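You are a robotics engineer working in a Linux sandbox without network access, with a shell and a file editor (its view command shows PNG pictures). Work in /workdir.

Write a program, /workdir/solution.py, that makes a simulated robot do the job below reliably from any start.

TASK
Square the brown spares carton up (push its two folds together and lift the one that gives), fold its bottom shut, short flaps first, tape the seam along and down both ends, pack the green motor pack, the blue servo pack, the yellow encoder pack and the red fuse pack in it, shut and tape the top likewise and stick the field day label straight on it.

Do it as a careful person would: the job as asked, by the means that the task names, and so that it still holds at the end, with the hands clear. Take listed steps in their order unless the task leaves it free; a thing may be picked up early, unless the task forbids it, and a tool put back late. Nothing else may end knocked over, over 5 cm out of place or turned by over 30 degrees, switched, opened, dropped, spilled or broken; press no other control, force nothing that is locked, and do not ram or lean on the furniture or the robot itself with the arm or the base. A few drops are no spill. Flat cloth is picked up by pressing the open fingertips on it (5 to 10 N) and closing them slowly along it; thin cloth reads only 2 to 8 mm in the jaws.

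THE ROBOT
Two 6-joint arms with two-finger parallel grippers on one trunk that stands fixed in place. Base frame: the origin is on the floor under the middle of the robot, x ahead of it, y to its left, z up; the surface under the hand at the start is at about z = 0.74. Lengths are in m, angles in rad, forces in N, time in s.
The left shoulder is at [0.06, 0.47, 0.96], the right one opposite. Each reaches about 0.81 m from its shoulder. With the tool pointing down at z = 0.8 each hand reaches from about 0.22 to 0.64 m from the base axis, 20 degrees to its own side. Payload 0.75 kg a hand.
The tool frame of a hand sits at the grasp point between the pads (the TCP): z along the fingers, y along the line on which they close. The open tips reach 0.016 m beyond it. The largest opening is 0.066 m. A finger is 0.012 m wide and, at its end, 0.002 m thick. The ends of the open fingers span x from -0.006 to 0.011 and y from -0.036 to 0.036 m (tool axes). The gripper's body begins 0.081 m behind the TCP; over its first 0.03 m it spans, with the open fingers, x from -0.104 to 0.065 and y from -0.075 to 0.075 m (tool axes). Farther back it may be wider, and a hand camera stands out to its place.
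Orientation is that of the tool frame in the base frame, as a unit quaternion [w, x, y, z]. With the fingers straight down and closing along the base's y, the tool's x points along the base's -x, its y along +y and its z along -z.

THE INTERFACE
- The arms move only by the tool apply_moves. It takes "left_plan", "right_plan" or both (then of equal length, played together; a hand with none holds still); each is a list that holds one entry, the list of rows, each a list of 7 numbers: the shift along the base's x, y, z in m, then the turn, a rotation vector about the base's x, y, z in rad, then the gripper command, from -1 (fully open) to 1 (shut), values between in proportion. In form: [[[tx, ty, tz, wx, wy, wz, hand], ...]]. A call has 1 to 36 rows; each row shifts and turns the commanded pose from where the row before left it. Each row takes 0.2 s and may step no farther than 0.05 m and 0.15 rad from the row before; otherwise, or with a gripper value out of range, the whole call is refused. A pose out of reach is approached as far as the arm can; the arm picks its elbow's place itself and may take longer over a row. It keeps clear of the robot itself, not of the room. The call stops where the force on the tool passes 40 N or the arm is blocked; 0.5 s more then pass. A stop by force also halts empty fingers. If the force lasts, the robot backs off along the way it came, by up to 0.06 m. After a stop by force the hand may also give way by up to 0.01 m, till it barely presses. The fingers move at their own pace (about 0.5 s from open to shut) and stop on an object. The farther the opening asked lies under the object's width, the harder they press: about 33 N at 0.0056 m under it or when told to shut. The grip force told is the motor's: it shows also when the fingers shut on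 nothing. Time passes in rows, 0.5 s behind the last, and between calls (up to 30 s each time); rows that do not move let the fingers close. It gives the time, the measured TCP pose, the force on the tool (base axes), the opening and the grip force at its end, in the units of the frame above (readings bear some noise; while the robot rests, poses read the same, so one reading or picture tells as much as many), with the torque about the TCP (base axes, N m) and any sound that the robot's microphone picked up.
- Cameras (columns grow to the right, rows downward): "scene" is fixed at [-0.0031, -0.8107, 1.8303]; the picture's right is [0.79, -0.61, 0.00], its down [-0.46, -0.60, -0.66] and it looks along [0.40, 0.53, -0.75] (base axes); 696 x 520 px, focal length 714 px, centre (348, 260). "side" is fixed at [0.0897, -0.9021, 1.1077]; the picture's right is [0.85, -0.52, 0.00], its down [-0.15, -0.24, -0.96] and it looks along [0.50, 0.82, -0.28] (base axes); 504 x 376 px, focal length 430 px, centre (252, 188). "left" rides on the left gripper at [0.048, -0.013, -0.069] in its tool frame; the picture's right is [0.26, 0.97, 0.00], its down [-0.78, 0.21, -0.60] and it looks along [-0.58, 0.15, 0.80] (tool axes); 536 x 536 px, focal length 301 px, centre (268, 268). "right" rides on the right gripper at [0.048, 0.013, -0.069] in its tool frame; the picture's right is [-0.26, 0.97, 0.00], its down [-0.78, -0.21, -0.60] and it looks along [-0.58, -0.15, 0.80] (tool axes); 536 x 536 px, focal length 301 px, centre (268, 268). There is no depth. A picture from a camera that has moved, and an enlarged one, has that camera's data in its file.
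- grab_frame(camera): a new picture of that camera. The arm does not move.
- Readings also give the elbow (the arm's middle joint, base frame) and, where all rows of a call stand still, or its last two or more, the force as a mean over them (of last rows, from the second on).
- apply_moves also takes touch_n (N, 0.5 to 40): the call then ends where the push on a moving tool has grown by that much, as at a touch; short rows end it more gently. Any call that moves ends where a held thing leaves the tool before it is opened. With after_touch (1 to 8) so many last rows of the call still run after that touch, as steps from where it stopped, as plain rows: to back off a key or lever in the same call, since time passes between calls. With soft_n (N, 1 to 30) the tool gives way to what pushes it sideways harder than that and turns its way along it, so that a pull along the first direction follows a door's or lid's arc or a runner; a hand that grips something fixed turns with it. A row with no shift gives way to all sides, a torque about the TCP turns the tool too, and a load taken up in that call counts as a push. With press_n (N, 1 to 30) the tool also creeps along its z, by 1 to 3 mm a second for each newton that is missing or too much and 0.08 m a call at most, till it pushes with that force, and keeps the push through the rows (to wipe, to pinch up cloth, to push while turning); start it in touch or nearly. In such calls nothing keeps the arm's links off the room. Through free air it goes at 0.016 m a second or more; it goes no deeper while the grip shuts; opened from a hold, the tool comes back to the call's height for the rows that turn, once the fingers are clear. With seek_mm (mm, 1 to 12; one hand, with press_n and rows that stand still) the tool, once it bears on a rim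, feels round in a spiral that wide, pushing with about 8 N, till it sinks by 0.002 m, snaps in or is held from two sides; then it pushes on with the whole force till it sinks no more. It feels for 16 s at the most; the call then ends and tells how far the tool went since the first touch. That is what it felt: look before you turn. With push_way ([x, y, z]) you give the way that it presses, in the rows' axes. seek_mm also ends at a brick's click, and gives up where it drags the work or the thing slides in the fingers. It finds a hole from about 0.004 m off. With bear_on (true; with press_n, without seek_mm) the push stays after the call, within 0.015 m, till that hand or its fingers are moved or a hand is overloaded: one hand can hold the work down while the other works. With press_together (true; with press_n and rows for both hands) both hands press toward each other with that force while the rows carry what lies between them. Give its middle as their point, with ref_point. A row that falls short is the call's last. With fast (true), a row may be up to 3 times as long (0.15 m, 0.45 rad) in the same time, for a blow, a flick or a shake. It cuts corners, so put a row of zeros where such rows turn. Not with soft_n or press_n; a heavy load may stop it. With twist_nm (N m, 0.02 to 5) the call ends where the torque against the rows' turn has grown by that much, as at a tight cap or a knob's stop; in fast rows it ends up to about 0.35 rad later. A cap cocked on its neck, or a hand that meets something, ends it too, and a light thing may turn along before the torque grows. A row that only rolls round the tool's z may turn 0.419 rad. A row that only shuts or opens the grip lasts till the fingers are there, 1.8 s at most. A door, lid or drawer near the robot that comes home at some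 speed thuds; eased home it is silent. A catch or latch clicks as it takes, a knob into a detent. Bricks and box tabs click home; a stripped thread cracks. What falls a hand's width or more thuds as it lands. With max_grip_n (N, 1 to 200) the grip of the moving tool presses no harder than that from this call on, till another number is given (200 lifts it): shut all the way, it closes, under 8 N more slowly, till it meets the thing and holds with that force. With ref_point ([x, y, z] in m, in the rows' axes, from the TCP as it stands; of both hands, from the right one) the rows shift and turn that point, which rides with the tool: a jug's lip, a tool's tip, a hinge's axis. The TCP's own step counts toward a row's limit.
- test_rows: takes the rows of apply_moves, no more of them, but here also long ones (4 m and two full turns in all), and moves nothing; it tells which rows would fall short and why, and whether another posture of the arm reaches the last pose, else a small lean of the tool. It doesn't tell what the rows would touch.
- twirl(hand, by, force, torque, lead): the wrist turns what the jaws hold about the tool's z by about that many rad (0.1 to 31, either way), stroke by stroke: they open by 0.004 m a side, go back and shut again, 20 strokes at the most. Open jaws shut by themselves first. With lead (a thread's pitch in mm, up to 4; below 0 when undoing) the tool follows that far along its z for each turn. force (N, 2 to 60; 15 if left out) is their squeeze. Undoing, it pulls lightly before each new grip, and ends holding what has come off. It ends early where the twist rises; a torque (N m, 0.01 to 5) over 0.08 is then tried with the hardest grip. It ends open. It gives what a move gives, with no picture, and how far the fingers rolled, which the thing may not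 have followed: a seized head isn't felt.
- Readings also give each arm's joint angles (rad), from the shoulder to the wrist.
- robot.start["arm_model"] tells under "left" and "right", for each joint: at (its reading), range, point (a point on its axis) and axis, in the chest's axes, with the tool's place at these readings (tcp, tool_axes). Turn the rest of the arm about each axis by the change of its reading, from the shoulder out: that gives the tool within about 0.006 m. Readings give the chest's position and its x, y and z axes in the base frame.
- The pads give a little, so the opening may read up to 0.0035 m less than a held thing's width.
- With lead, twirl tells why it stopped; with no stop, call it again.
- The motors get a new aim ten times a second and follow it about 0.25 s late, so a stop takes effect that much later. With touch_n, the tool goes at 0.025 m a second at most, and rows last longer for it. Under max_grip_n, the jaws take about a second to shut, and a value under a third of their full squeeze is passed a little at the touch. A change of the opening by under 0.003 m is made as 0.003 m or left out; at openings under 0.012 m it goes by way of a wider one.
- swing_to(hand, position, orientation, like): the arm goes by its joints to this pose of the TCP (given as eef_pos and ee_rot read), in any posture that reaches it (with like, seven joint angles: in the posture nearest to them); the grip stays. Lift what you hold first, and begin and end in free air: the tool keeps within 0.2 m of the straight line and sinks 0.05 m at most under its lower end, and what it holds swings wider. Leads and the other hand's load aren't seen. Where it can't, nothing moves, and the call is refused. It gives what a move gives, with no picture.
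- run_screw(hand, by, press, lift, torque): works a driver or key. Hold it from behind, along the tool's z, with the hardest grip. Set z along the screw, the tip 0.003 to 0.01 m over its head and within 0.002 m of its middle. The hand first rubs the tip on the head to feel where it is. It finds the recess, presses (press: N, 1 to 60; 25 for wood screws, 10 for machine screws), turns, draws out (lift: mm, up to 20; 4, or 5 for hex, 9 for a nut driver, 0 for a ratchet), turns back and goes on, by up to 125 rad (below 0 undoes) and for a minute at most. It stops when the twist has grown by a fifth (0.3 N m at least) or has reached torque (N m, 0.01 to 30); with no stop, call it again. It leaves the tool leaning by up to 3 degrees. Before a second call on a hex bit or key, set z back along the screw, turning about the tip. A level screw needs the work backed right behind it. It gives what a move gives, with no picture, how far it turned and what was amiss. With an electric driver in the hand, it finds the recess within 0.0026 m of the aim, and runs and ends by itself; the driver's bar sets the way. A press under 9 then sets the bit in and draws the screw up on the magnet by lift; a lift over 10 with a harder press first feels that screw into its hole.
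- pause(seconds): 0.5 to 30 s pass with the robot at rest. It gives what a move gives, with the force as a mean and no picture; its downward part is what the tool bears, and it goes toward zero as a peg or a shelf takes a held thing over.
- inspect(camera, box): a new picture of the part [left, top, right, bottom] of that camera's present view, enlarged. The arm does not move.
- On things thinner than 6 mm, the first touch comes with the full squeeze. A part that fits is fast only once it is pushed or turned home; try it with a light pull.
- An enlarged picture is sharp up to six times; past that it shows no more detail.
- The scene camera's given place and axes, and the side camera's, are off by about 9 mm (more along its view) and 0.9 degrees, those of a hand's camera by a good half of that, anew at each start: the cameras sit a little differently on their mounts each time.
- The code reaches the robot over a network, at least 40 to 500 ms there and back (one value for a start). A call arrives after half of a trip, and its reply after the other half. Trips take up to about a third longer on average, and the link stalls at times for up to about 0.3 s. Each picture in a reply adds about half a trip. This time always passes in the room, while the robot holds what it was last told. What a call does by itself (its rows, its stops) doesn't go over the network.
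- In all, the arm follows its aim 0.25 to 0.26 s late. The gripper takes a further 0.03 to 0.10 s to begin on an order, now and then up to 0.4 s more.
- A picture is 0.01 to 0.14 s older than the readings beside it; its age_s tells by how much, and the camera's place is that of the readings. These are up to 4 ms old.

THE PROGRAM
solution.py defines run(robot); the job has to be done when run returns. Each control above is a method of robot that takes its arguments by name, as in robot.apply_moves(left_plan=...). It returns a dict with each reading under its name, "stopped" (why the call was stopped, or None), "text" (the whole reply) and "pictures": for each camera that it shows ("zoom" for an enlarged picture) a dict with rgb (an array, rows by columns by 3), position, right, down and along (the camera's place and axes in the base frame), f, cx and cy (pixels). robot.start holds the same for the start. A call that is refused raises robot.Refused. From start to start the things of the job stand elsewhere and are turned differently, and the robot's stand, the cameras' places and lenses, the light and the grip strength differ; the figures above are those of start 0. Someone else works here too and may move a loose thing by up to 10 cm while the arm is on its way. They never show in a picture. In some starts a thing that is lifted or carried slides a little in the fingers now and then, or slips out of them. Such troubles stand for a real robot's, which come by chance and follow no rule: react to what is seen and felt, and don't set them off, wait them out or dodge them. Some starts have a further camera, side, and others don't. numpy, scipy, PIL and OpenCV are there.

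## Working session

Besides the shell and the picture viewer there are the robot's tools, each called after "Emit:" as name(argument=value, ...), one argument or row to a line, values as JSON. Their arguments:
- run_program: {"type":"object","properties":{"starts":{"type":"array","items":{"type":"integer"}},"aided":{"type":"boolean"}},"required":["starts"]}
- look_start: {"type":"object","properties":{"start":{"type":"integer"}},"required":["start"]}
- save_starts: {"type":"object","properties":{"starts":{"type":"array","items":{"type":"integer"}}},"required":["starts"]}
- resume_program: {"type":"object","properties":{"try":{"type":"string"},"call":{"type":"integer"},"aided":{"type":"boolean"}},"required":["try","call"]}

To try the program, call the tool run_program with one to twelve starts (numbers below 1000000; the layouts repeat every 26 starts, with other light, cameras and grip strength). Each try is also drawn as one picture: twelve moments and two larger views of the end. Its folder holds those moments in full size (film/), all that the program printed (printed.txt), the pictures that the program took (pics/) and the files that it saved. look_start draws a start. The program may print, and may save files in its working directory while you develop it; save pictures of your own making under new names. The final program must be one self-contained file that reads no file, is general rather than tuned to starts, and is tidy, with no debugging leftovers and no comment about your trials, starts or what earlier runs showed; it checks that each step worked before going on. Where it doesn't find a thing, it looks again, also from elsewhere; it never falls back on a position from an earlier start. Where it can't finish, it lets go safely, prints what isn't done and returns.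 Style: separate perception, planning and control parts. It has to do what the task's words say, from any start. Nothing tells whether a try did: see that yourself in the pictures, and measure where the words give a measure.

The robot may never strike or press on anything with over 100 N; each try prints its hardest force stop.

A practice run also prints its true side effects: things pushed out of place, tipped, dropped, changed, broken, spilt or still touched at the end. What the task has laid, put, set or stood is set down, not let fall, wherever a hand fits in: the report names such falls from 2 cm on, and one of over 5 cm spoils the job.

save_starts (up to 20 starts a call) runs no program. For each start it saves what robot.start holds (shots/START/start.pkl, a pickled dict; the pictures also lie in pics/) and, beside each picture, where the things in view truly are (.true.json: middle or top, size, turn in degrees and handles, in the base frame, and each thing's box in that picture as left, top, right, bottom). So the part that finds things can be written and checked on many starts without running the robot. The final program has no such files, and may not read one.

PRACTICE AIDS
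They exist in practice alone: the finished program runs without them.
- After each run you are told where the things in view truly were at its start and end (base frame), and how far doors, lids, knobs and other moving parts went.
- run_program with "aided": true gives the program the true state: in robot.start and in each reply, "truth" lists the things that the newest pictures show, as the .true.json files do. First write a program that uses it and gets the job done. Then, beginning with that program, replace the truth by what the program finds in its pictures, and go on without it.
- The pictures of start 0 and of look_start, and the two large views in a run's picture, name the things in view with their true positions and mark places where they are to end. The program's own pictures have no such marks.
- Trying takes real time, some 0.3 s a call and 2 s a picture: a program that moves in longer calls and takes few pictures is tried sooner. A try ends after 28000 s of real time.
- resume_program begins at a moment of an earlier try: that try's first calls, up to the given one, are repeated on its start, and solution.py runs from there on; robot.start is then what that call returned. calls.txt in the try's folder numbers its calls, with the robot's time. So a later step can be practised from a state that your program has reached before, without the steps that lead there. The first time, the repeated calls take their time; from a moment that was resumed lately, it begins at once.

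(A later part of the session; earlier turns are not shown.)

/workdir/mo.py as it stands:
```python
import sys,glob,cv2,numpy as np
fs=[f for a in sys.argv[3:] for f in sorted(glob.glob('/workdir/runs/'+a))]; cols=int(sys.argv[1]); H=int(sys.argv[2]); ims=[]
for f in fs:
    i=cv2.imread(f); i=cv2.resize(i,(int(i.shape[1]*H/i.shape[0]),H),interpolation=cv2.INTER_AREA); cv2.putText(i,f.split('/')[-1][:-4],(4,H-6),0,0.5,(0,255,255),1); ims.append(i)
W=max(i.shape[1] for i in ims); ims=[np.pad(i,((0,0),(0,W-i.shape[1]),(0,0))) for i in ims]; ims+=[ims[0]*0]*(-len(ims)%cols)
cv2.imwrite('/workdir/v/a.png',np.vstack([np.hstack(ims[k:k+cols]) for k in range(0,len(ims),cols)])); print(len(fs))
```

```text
truly, at the start (base frame, m): brown spares carton middle [0.379, -0.094, 0.742], turned -84.0 degrees; green motor pack middle [0.364, 0.105, 0.76], turned 169.0 degrees; brown spares carton inside top [0.334, -0.099, 0.818], turned -84.0 degrees; blue servo pack middle [0.509, 0.184, 0.757], turned -130.0 degrees; yellow encoder pack middle [0.51, 0.274, 0.759], turned -127.0 degrees; red fuse pack middle [0.364, 0.221, 0.752], turned 95.0 degrees; field day label middle [0.625, 0.146, 0.815], turned -60.0 degrees; brown spares carton left bottom flap middle [0.291, -0.068, 0.748], turned to 0.0 degrees (shut 90.0, open 0.0); brown spares carton front bottom flap middle [0.29, -0.103, 0.742], turned to 0.0 degrees (shut 90.0, open 0.0); brown spares carton left wall middle [0.375, -0.059, 0.748], turned to 2.0 degrees (shut 90.0, open 0.0); brown spares carton back bottom flap middle [0.306, -0.252, 0.751], turned to 0.0 degrees (shut 90.0, open 0.0); parcel tape roll middle [0.58, 0.38, 0.764], turned 90.0 degrees; brown spares carton left top flap middle [0.46, -0.051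, 0.748], turned to 0.0 degrees (shut 90.0, open 0.0); label feeder middle [0.657, 0.164, 0.777], turned -60.0 degrees; brown spares carton front top flap middle [0.467, -0.085, 0.742], turned to 0.0 degrees (shut 90.0, open 0.0); brown spares carton back wall middle [0.394, -0.243, 0.751], turned to 178.0 degrees (shut 90.0, open 0.0)
truly, at the end (base frame, m): brown spares carton middle [0.454, -0.127, 0.792], turned -63.0 degrees; green motor pack middle [0.415, -0.152, 0.767], turned -62.0 degrees; brown spares carton inside top [0.386, -0.162, 0.748], turned -63.0 degrees; blue servo pack middle [0.36, -0.176, 0.76], turned 118.0 degrees; yellow encoder pack middle [0.359, -0.179, 0.796], turned 28.0 degrees; red fuse pack middle [0.421, -0.145, 0.799], turned 28.0 degrees; field day label middle [0.359, -0.183, 0.845], turned -155.0 degrees; brown spares carton right top flap middle [0.42, -0.232, 0.836], turned to 95.1 degrees (shut 90.0, open 0.0); brown spares carton back top flap middle [0.355, -0.186, 0.843], turned to 90.5 degrees (shut 90.0, open 0.0); brown spares carton right wall middle [0.439, -0.265, 0.792], turned to 87.5 degrees (shut 90.0, open 0.0); brown spares carton back wall middle [0.321, -0.203, 0.792], turned to 92.5 degrees (shut 90.0, open 0.0); brown spares carton front top flap middle [0.42, -0.145, 0.843], turned to 90.3 degrees (shut 90.0, open 0.0); brown spares carton left top flap middle [0.355, -0.099, 0.837], turned to 93.3 degrees (shut 90.0, open 0.0); brown spares carton right bottom flap middle [0.42, -0.231, 0.745], turned to 89.7 degrees (shut 90.0, open 0.0); brown spares carton back bottom flap middle [0.355, -0.186, 0.742], turned to 90.0 degrees (shut 90.0, open 0.0); red tape gun middle [0.507, -0.467, 0.769], turned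 25.0 degrees
truly, parts that move: brown spares carton left bottom flap turns from 90 (shut) to 0 (open) degrees: 0 at the start, 0 to 154.6 on the way, 89.7 at the end; brown spares carton front bottom flap turns from 90 (shut) to 0 (open) degrees: 0 at the start, -25.5 to 90.5 on the way, 90 at the end; brown spares carton left wall turns from 90 (shut) to 0 (open) degrees: 2 at the start, 2 to 135 on the way, 87.5 at the end; brown spares carton back bottom flap turns from 90 (shut) to 0 (open) degrees: 0 at the start, -32.7 to 90.5 on the way, 90 at the end; brown spares carton left top flap turns from 90 (shut) to 0 (open) degrees: 0 at the start, 0 to 154.3 on the way, 93.3 at the end; brown spares carton front top flap turns from 90 (shut) to 0 (open) degrees: 0 at the start, -92.1 to 90.4 on the way, 90.3 at the end; brown spares carton back wall turns from 90 (shut) to 0 (open) degrees: 178 at the start, 45 to 178 on the way, 92.5 at the end; brown spares carton right wall turns from 90 (shut) to 0 (open) degrees: 2 at the start, 2 to 135 on the way, 87.5 at the end
Trouble in making room: stopped in row 1 (left hand): the force on the tool passed its limit at 49 N (the readings are from after the stop); the commanded pose is now the measured one.
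Trouble in packing the yellow pack: stopped in row 5 (left hand): the held thing left the tool; the commanded pose is now the measured one.
done 791 1194.9

start 71: the program ran to its end; ended at 1498 s after 934 calls; force stops 0; side effects: none; picture: runs/111_start71/film.png
truly, at the start (base frame, m): brown spares carton middle [0.462, -0.107, 0.742], turned -84.0 degrees; green motor pack middle [0.49, 0.08, 0.76], turned 39.0 degrees; brown spares carton inside top [0.418, -0.111, 0.818], turned -84.0 degrees; blue servo pack middle [0.506, 0.203, 0.757], turned -9.0 degrees; yellow encoder pack middle [0.443, 0.309, 0.759], turned -80.0 degrees; red fuse pack middle [0.397, 0.191, 0.752], turned -80.0 degrees; field day label middle [0.619, 0.088, 0.815], turned -93.0 degrees; brown spares carton left bottom flap middle [0.374, -0.08, 0.748], turned to 0.0 degrees (shut 90.0, open 0.0); brown spares carton front bottom flap middle [0.373, -0.115, 0.742], turned to 0.0 degrees (shut 90.0, open 0.0); brown spares carton left wall middle [0.458, -0.072, 0.748], turned to 2.0 degrees (shut 90.0, open 0.0); label feeder middle [0.655, 0.086, 0.777], turned -93.0 degrees; brown spares carton back bottom flap middle [0.388, -0.265, 0.751], turned to 0.0 degrees (shut 90.0, open 0.0); brown spares carton left top flap middle [0.543, -0.064, 0.748], turned to 0.0 degrees (shut 90.0, open 0.0); parcel tape roll middle [0.63, 0.33, 0.764], turned 90.0 degrees; brown spares carton right bottom flap middle [0.395, -0.299, 0.744], turned to -0.0 degrees (shut 90.0, open 0.0); brown spares carton front top flap middle [0.55, -0.098, 0.742], turned to 0.0 degrees (shut 90.0, open 0.0)
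truly, at the end (base frame, m): brown spares carton middle [0.482, -0.087, 0.792], turned -53.0 degrees; green motor pack middle [0.559, 0.458, 0.76], turned -2.0 degrees; brown spares carton inside top [0.421, -0.133, 0.748], turned -53.0 degrees; blue servo pack middle [0.563, 0.198, 0.757], turned -29.0 degrees; yellow encoder pack middle [0.443, 0.309, 0.759], turned -80.0 degrees; red fuse pack middle [0.403, 0.419, 0.752], turned -8.0 degrees; field day label middle [0.619, 0.088, 0.815], turned -93.0 degrees; parcel tape roll middle [0.63, 0.33, 0.764], turned 90.0 degrees; brown spares carton back top flap middle [0.341, -0.2, 0.869], turned to -46.7 degrees (shut 90.0, open 0.0); brown spares carton right top flap middle [0.49, -0.225, 0.877], turned to 0.0 degrees (shut 90.0, open 0.0); brown spares carton left top flap middle [0.356, -0.046, 0.877], turned to -0.0 degrees (shut 90.0, open 0.0); brown spares carton back wall middle [0.363, -0.184, 0.792], turned to 92.5 degrees (shut 90.0, open 0.0); brown spares carton front top flap middle [0.506, -0.069, 0.867], turned to -51.3 degrees (shut 90.0, open 0.0); brown spares carton right wall middle [0.489, -0.225, 0.792], turned to 87.5 degrees (shut 90.0, open 0.0); brown spares carton left wall middle [0.356, -0.046, 0.792], turned to 87.5 degrees (shut 90.0, open 0.0); label feeder middle [0.655, 0.086, 0.777], turned -93.0 degrees
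truly, parts that move: brown spares carton left bottom flap turns from 90 (shut) to 0 (open) degrees: 0 at the start, 0 to 155 on the way, 90.7 at the end; brown spares carton front bottom flap turns from 90 (shut) to 0 (open) degrees: 0 at the start, -25.5 to 90.4 on the way, 90.2 at the end; brown spares carton left wall turns from 90 (shut) to 0 (open) degrees: 2 at the start, 2 to 135 on the way, 87.5 at the end; brown spares carton back bottom flap turns from 90 (shut) to 0 (open) degrees: 0 at the start, -31.8 to 90.5 on the way, 90.1 at the end; brown spares carton left top flap turns from 90 (shut) to 0 (open) degrees: 0 at the start, 0 to 0 on the way, -0 at the end; brown spares carton right bottom flap turns from 90 (shut) to 0 (open) degrees: -0 at the start, -0 to 155.7 on the way, 91.2 at the end; brown spares carton front top flap turns from 90 (shut) to 0 (open) degrees: 0 at the start, -91.3 to 1.9 on the way, -51.3 at the end; brown spares carton right wall turns from 90 (shut) to 0 (open) degrees: 2 at the start, 2 to 135 on the way, 87.5 at the end
Trouble in packing the green pack: stopped in row 5 (left hand): the held thing left the tool; the commanded pose is now the measured one.
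Trouble in packing the green pack: there is no room or no reach to put the green pack down.
Trouble in packing the green pack: there is no room or no reach to put the green pack down.
Trouble in packing the green pack: there is no room or no reach to put the green pack down.
Trouble in packing the green pack: there is no room or no reach to put the green pack down.
Trouble in packing the green pack: there is no room or no reach to put the green pack down.
Trouble in packing the green pack: there is no room or no reach to put the green pack down.
FAILED at 8 934

start 72: the program ran to its end; ended at 347 s after 252 calls; force stops 0; side effects: none; picture: runs/111_start72/film.png
truly, at the start (base frame, m): brown spares carton middle [0.383, -0.21, 0.742], turned -86.0 degrees; green motor pack middle [0.455, 0.154, 0.76], turned -75.0 degrees; brown spares carton inside top [0.338, -0.213, 0.818], turned -86.0 degrees; blue servo pack middle [0.452, 0.02, 0.757], turned -148.0 degrees; yellow encoder pack middle [0.355, 0.003, 0.759], turned 168.0 degrees; red fuse pack middle [0.34, 0.212, 0.752], turned -112.0 degrees; field day label middle [0.551, 0.03, 0.815], turned -87.0 degrees; brown spares carton left wall middle [0.38, -0.175, 0.748], turned to 2.0 degrees (shut 90.0, open 0.0); brown spares carton back wall middle [0.393, -0.36, 0.751], turned to 178.0 degrees (shut 90.0, open 0.0); brown spares carton left bottom flap middle [0.296, -0.181, 0.748], turned to 0.0 degrees (shut 90.0, open 0.0); brown spares carton front bottom flap middle [0.294, -0.216, 0.742], turned to 0.0 degrees (shut 90.0, open 0.0); brown spares carton back bottom flap middle [0.304, -0.366, 0.751], turned to 0.0 degrees (shut 90.0, open 0.0); brown spares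 carton left top flap middle [0.465, -0.17, 0.748], turned to 0.0 degrees (shut 90.0, open 0.0); brown spares carton front top flap middle [0.471, -0.205, 0.742], turned to 0.0 degrees (shut 90.0, open 0.0); brown spares carton back top flap middle [0.481, -0.354, 0.751], turned to 0.0 degrees (shut 90.0, open 0.0); brown spares carton right wall middle [0.395, -0.395, 0.744], turned to 2.0 degrees (shut 90.0, open 0.0)
truly, at the end (base frame, m): brown spares carton middle [0.423, -0.164, 0.742], turned -124.0 degrees; green motor pack middle [0.482, 0.182, 0.76], turned 146.0 degrees; brown spares carton inside top [0.386, -0.139, 0.818], turned -124.0 degrees; blue servo pack middle [0.343, 0.398, 0.757], turned 166.0 degrees; yellow encoder pack middle [0.446, 0.357, 0.759], turned 165.0 degrees; red fuse pack middle [0.384, 0.279, 0.752], turned -31.0 degrees; field day label middle [0.552, 0.031, 0.815], turned -88.0 degrees; brown spares carton back bottom flap middle [0.334, -0.137, 0.893], turned to 0.1 degrees (shut 90.0, open 0.0); brown spares carton back wall middle [0.408, -0.187, 0.893], turned to 100.6 degrees (shut 90.0, open 0.0); brown spares carton left bottom flap middle [0.408, -0.035, 0.818], turned to -0.0 degrees (shut 90.0, open 0.0); brown spares carton right bottom flap middle [0.282, -0.221, 0.817], turned to -0.2 degrees (shut 90.0, open 0.0); brown spares carton right wall middle [0.353, -0.268, 0.817], turned to 79.4 degrees (shut 90.0, open 0.0); brown spares carton back top flap middle [0.481, -0.237, 0.894], turned to -1.1 degrees (shut 90.0, open 0.0); brown spares carton left wall middle [0.478, -0.083, 0.818], turned to 79.4 degrees (shut 90.0, open 0.0); brown spares carton right top flap middle [0.423, -0.316, 0.817], turned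 to 0.0 degrees (shut 90.0, open 0.0); brown spares carton front bottom flap middle [0.35, -0.114, 0.742], turned to 0.9 degrees (shut 90.0, open 0.0)
truly, parts that move: brown spares carton left wall turns from 90 (shut) to 0 (open) degrees: 2 at the start, 2 to 135.1 on the way, 79.4 at the end; brown spares carton back wall turns from 90 (shut) to 0 (open) degrees: 178 at the start, 45 to 178 on the way, 100.6 at the end; brown spares carton left bottom flap turns from 90 (shut) to 0 (open) degrees: 0 at the start, 0 to 0 on the way, -0 at the end; brown spares carton front bottom flap turns from 90 (shut) to 0 (open) degrees: 0 at the start, 0 to 1.5 on the way, 0.9 at the end; brown spares carton back bottom flap turns from 90 (shut) to 0 (open) degrees: 0 at the start, 0 to 0.1 on the way, 0.1 at the end; brown spares carton left top flap turns from 90 (shut) to 0 (open) degrees: 0 at the start, 0 to 8.1 on the way, 8.1 at the end; brown spares carton front top flap turns from 90 (shut) to 0 (open) degrees: 0 at the start, 0 to 0.3 on the way, 0.3 at the end; brown spares carton back top flap turns from 90 (shut) to 0 (open) degrees: 0 at the start, -14.2 to 0 on the way, -1.1 at the end
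Trouble in squaring the carton up: the carton doesn't stay square.
Trouble in squaring the carton up: the carton doesn't stay square.
Trouble in squaring the carton up: a move of the left arm is out of reach.
Trouble in squaring the carton up: a move of the left arm is out of reach.
Trouble in squaring the carton up: a move of the left arm is out of reach.
Trouble in squaring the carton up: a move of the left arm is out of reach.
Trouble in squaring the carton up: a move of the left arm is out of reach.
FAILED at 2 252
```

```bash
cd /workdir; for s in 63 65 69 62; do echo == $s; awk '/STEP 6/{c=1} /STEP 7/{c=0} c' runs/111_start$s/log.txt | grep -v "grab_\|travel/swing\|swing/jump\|set_jaws" | cut -c1-250 | sed 's/apply //; s/attempt\///'; done; python3 mo.py 4 330 "111_start63/s_*_c.png" "111_start65/s_*_c.png" "111_start69/s_*_c.png"
```

```text
== 63
# STEP 6 turning it over 366
376 [('l', 6), ('r', 6)] t=662.4 g/carry/reach |l p[ 0.334 -0.013  0.855] e[ 0 -2  3] f[0 2 1] g45 |r p[ 0.516 -0.24   0.861] e[1 0 1] f[ 1 -1  1] g45
377 [('l', 1), ('r', 1)] t=663.4 carry/reach/settle |l p[ 0.336 -0.009  0.85 ] e[ 2  2 -2] f[ 0 -1  1] g45 |r p[ 0.516 -0.239  0.86 ] e[0 1 1] f[-6 -1  0] g45
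378 [('l', 1)] t=664.4 carry/reach/settle |l p[ 0.332 -0.011  0.85 ] e[-2 -1 -2] f[-1  0 -2] g45
379 [('l', 7), ('r', 7)] t=666.6 slide/g/carry |l p[ 0.345 -0.029  0.844] e[-2 -1  2] f[-9 12  2] g45 |r p[ 0.502 -0.229  0.845] e[ 0 -7 -4] f[14 -7 -2] g45
380 [('l', 1), ('r', 1)] t=667.6 slide/g/carry |l p[ 0.346 -0.03   0.845] e[-2 -2  3] f[-10  13   2] g45 |r p[ 0.502 -0.23   0.846] e[ 0 -8 -4] f[ 9 -8 -2] g45
381 [('l', 8), ('r', 8)] t=670.1 slide/g/carry |l p[ 0.335 -0.036  0.844] e[-1 -1  2] f[-6  8 -1] g45 |r p[ 0.48  -0.245  0.846] e[ 1 -6 -4] f[12 -8 -3] g45
382 [('l', 1), ('r', 1)] t=671.1 slide/g/carry |l p[ 0.335 -0.037  0.844] e[-1 -2  3] f[-9 14  4] g45 |r p[ 0.48  -0.246  0.845] e[ 1 -7 -3] f[ 8 -9  1] g45
383 [('l', 13), ('r', 13)] t=674.6 slide/g/carry |l p[ 0.314 -0.003  1.012] e[ 1 -1  0] f[ 0 -1 -3] g45 |r p[ 0.502 -0.273  0.938] e[ 0 -1 -1] f[ 1  0 -3] g45
# find_carton  carton(0.415 -0.131 38.4) inv [90. 90. 90. 90.] 0.1s TRUE in [0.408, -0.129, 0.911] y-52.0 tNone bb=90 bw=92 fb=90 ft=1 lb=93 lt=0 lw=87 rb=93 rw=87
392 inspe {'camera': 'scene', 'box': [96, 96, 483, 386]} t=687.2 g/<lambda>/snap
402 [('l', 6), ('r', 6)] t=707.1 g/carry/reach |l p[ 0.319 -0.016  0.857] e[0 0 4] f[-2  3  1] g45 |r p[ 0.508 -0.252  0.85 ] e[ 1 -2  0] f[-6 -1  2] g45
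403 [('l', 1), ('r', 1)] t=708.1 carry/reach/settle |l p[ 0.321 -0.015  0.852] e[ 1  0 -1] f[-1  3  2] g45 |r p[ 0.506 -0.249  0.85 ] e[0 1 0] f[ 3  0 -1] g45
404 [('l', 7), ('r', 7)] t=710.3 turn_over/g/carry |l p[ 0.331 -0.037  0.843] e[-2 -4  0] f[-9 13  2] g45 |r p[ 0.493 -0.239  0.839] e[ 0 -6 -1] f[14 -8 -5] g45
405 [('l', 7), ('r', 7)] t=712.5 turn_over/g/carry |l p[ 0.334 -0.034  0.907] e[ 1 -1 -1] f[-6  7 -4] g45 |r p[ 0.493 -0.238  0.902] e[ 0 -5 -4] f[12 -7 -4] g45
406 [('l', 36), ('r', 36)] t=720.6 turn_over/g/carry |l p[ 0.336 -0.035  0.9  ] e[ 1 -1 -1] f[-6  9 -3] g45 |r p[ 0.487 -0.247  0.895] e[ 0 -4 -4] f[11 -8 -4] g45
407 [('l', 10), ('r', 10)] t=723.4 turn_over/g/carry |l p[ 0.334 -0.038  0.902] e[-1 -3 -1] f[-7  9 -2] g45 |r p[ 0.485 -0.252  0.898] e[ 1 -5 -3] f[ 7 -9 -4] g45
408 [('l', 10), ('r', 10)] t=726.3 turn_over/g/carry |l p[ 0.335 -0.038  0.832] e[ 0 -3  7] f[-6 10  2] g45 |r p[ 0.487 -0.253  0.827] e[ 3 -6  5] f[-2 -9  7] g45
409 [('l', 13), ('r', 13)] t=729.7 turn_over/g/carry |l p[ 0.311 -0.002  0.996] e[ 0  0 -2] f[-1 -1 -2] g45 |r p[ 0.507 -0.279  0.993] e[ 0  0 -2] f[ 1  1 -3] g45
# find_carton  carton(0.421 -0.123 34.1) up [0. 0. 0. 0.] 0.1s TRUE in [0.354, -0.167, 0.818] y-55.0 tNone bb=90 bt=0 bw=92 fb=90 lb=90 lt=0 lw=87 rb=91 rw=87
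418 inspe {'camera': 'scene', 'box': [98, 93, 482, 379]} t=746.4 g/<lambda>/snap
== 65
# STEP 6 turning it over 528
538 [('l', 6), ('r', 6)] t=998.2 g/carry/reach |l p[ 0.333 -0.01   0.853] e[-1  0  1] f[-2  4  2] g45 |r p[ 0.515 -0.24   0.862] e[1 0 2] f[1 0 2] g45
539 [('r', 1)] t=999.3 carry/reach/settle |r p[ 0.514 -0.241  0.858] e[ 0  0 -2] f[ 1 -1  2] g45
540 [('l', 7), ('r', 7)] t=1001.6 slide/g/carry |l p[ 0.346 -0.031  0.846] e[-1 -3  4] f[-10  14   2] g45 |r p[ 0.5   -0.233  0.844] e[  0 -10  -6] f[14 -9 -2] g45
541 [('l', 1), ('r', 1)] t=1002.7 slide/g/carry |l p[ 0.346 -0.031  0.846] e[-1 -3  4] f[-10  14   3] g45 |r p[ 0.501 -0.233  0.845] e[  0 -10  -5] f[14 -8 -2] g45
542 [('l', 8), ('r', 8)] t=1005.1 slide/g/carry |l p[ 0.336 -0.037  0.845] e[ 0 -2  3] f[-8 13  2] g45 |r p[ 0.48  -0.249  0.844] e[  1 -10  -5] f[12 -9 -2] g45
543 [('l', 1), ('r', 1)] t=1006.2 slide/g/carry |l p[ 0.337 -0.038  0.845] e[ 0 -3  5] f[-10  14   4] g45 |r p[ 0.48  -0.249  0.844] e[  1 -10  -4] f[  8 -10   1] g45
544 [('l', 13), ('r', 13)] t=1009.7 slide/g/carry |l p[ 0.314 -0.003  1.01 ] e[ 1 -1 -2] f[ 0  0 -3] g45 |r p[ 0.501 -0.271  0.937] e[ 0  0 -3] f[ 1  1 -2] g45
# find_carton  carton(0.413 -0.133 38.2) inv [90. 90. 90. 90.] 0.1s TRUE in [0.405, -0.129, 0.911] y-52.0 tNone bb=90 bw=92 fb=90 ft=1 lb=93 lt=0 lw=87 rb=93 rw=87
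553 inspe {'camera': 'scene', 'box': [206, 177, 406, 327]} t=1021.8 g/<lambda>/snap
563 [('l', 6), ('r', 6)] t=1042.2 g/carry/reach |l p[ 0.319 -0.017  0.854] e[0 0 1] f[-2  3  2] g45 |r p[ 0.505 -0.253  0.852] e[ 1 -1  2] f[-5 -2  1] g45
564 [('r', 1)] t=1043.3 carry/reach/settle |r p[ 0.504 -0.252  0.85 ] e[ 0  0 -1] f[-6  0  1] g45
565 [('l', 7), ('r', 7)] t=1045.6 turn_over/g/carry |l p[ 0.332 -0.036  0.848] e[ 0 -2  5] f[-8 14  2] g45 |r p[ 0.491 -0.241  0.836] e[ 0 -6 -5] f[14 -9 -3] g45
566 [('l', 7), ('r', 7)] t=1048.1 turn_over/g/carry |l p[ 0.331 -0.036  0.906] e[-1 -1 -2] f[-6  7 -2] g45 |r p[ 0.491 -0.241  0.901] e[ 1 -6 -4] f[12 -7 -4] g45
567 [('l', 36), ('r', 36)] t=1056.2 turn_over/g/carry |l p[ 0.335 -0.035  0.901] e[ 1 -1  0] f[-6  9 -3] g45 |r p[ 0.487 -0.249  0.895] e[ 0 -6 -5] f[12 -9 -4] g45
568 [('l', 10), ('r', 10)] t=1059.1 turn_over/g/carry |l p[ 0.334 -0.037  0.905] e[ 0 -2  2] f[-5  7 -4] g45 |r p[ 0.485 -0.253  0.898] e[ 1 -7 -3] f[ 6 -8 -2] g45
569 [('l', 10), ('r', 10)] t=1062.0 turn_over/g/carry |l p[ 0.335 -0.038  0.833] e[ 0 -3  7] f[-8 12  2] g45 |r p[ 0.487 -0.253  0.827] e[ 3 -7  4] f[ -1 -10   6] g45
570 [('l', 13), ('r', 13)] t=1065.7 turn_over/g/carry |l p[ 0.311 -0.003  0.997] e[0 0 0] f[ 0  0 -2] g45 |r p[ 0.508 -0.28   0.993] e[ 0  0 -2] f[ 0  0 -3] g45
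# find_carton  carton(0.420 -0.123 35.9) up [0. 0. 0. 0.] 0.1s TRUE in [0.354, -0.17, 0.818] y-51.0 tNone bb=90 bt=0 bw=92 fb=90 lb=90 lt=0 lw=87 rb=91 rw=87
579 inspe {'camera': 'scene', 'box': [208, 174, 407, 323]} t=1080.8 g/<lambda>/snap
== 69
# STEP 6 turning it over 437
447 [('l', 6), ('r', 6)] t=686.8 g/carry/reach |l p[ 0.295 -0.05   0.855] e[0 0 2] f[-2  2  1] g45 |r p[ 0.467 -0.296  0.852] e[0 1 1] f[-4  0  1] g45
448 [('l', 1)] t=687.6 carry/reach/settle |l p[ 0.294 -0.052  0.852] e[-1 -1 -1] f[-1  3  2] g45
449 [('l', 7), ('r', 7)] t=689.6 turn_over/g/carry |l p[ 0.307 -0.071  0.844] e[ 0 -3  1] f[-8 14  2] g45 |r p[ 0.455 -0.284  0.84 ] e[ 1 -6  0] f[ 12 -10  -4] g45
450 [('l', 7), ('r', 7)] t=691.7 turn_over/g/carry |l p[ 0.307 -0.07   0.905] e[-1 -2 -3] f[-6  8 -4] g45 |r p[ 0.454 -0.284  0.903] e[ 0 -6 -3] f[11 -9 -4] g45
451 [('l', 36), ('r', 36)] t=699.5 turn_over/g/carry |l p[ 0.321 -0.06   0.901] e[4 0 0] f[-5 11 -1] g45 |r p[ 0.451 -0.287  0.895] e[-1 -6 -4] f[10 -8 -4] g45
452 [('l', 10), ('r', 10)] t=702.2 turn_over/g/carry |l p[ 0.32  -0.061  0.902] e[ 0 -2 -1] f[-5  7 -4] g45 |r p[ 0.452 -0.289  0.899] e[ 2 -6 -2] f[ 5 -9 -3] g45
453 [('l', 10), ('r', 10)] t=704.8 turn_over/g/carry |l p[ 0.32  -0.063  0.834] e[ 0 -4  9] f[-6 11  2] g45 |r p[ 0.454 -0.29   0.832] e[ 5 -7  9] f[  2 -11   9] g44
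454 [('l', 13), ('r', 13)] t=708.0 turn_over/g/carry |l p[ 0.299 -0.025  0.996] e[ 0 -1 -1] f[ 0 -1 -3] g45 |r p[ 0.47  -0.318  0.994] e[ 0 -1 -1] f[ 1  0 -3] g45
# find_carton  carton(0.415 -0.155 28.1) up [0. 0. 0. 0.] 0.1s TRUE in [0.415, -0.155, 0.911] y-62.0 tNone bb=90 bw=88 fb=90 ft=-1 lb=91 lt=0 lw=92 rb=91 rw=92
463 inspe {'camera': 'scene', 'box': [174, 171, 459, 384]} t=721.0 g/<lambda>/snap
== 62
# STEP 6 turning it over 390
400 [('l', 6), ('r', 6)] t=652.4 g/carry/reach |l p[ 0.317 -0.033  0.855] e[ 2 -1  2] f[-1  2  1] g45 |r p[ 0.504 -0.266  0.857] e[ 1 -1  6] f[-2  0  2] g45
401 [('l', 1), ('r', 1)] t=653.3 carry/reach/settle |l p[ 0.315 -0.032  0.852] e[ 0  1 -1] f[ 0 -1  2] g45 |r p[ 0.504 -0.265  0.85 ] e[0 0 0] f[-2 -1  3] g45
402 [('l', 7), ('r', 7)] t=655.4 turn_over/g/carry |l p[ 0.326 -0.052  0.846] e[-2 -2  3] f[-9 14  2] g45 |r p[ 0.49  -0.253  0.832] e[ 1 -5 -8] f[14 -8 -4] g45
403 [('l', 7), ('r', 7)] t=657.6 turn_over/g/carry |l p[ 0.329 -0.051  0.906] e[ 0 -1 -2] f[-6  7 -4] g45 |r p[ 0.49  -0.254  0.903] e[ 0 -6 -3] f[12 -8 -5] g45
404 [('l', 36), ('r', 36)] t=665.5 turn_over/g/carry |l p[ 0.333 -0.039  0.9  ] e[ 0 -2 -1] f[-6  9 -3] g45 |r p[ 0.487 -0.252  0.895] e[ 0 -5 -5] f[12 -9 -3] g45
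405 [('l', 10), ('r', 10)] t=668.2 turn_over/g/carry |l p[ 0.334 -0.038  0.905] e[ 0 -3  2] f[-5  7 -4] g45 |r p[ 0.486 -0.252  0.898] e[ 2 -6 -3] f[ 6 -8 -3] g45
406 [('l', 10), ('r', 10)] t=670.9 turn_over/g/carry |l p[ 0.336 -0.039  0.832] e[ 1 -5  7] f[-8 11  3] g45 |r p[ 0.489 -0.254  0.833] e[ 5 -8 10] f[ -2 -10  12] g45
407 [('l', 13), ('r', 13)] t=674.2 turn_over/g/carry |l p[ 0.312 -0.003  0.998] e[ 1 -1  0] f[ 0 -1 -3] g45 |r p[ 0.508 -0.28   0.994] e[ 1 -1 -1] f[ 1  0 -2] g45
# find_carton  carton(0.415 -0.146 37.3) up [0. 0. 0. 0.] 0.1s TRUE in [0.413, -0.144, 0.748] y-53.0 tNone bb=90 bt=1 bw=88 ft=1 lb=91 lt=1 lw=91 rt=1 rw=91
416 inspe {'camera': 'scene', 'box': [174, 149, 483, 380]} t=688.9 g/<lambda>/snap
37
```

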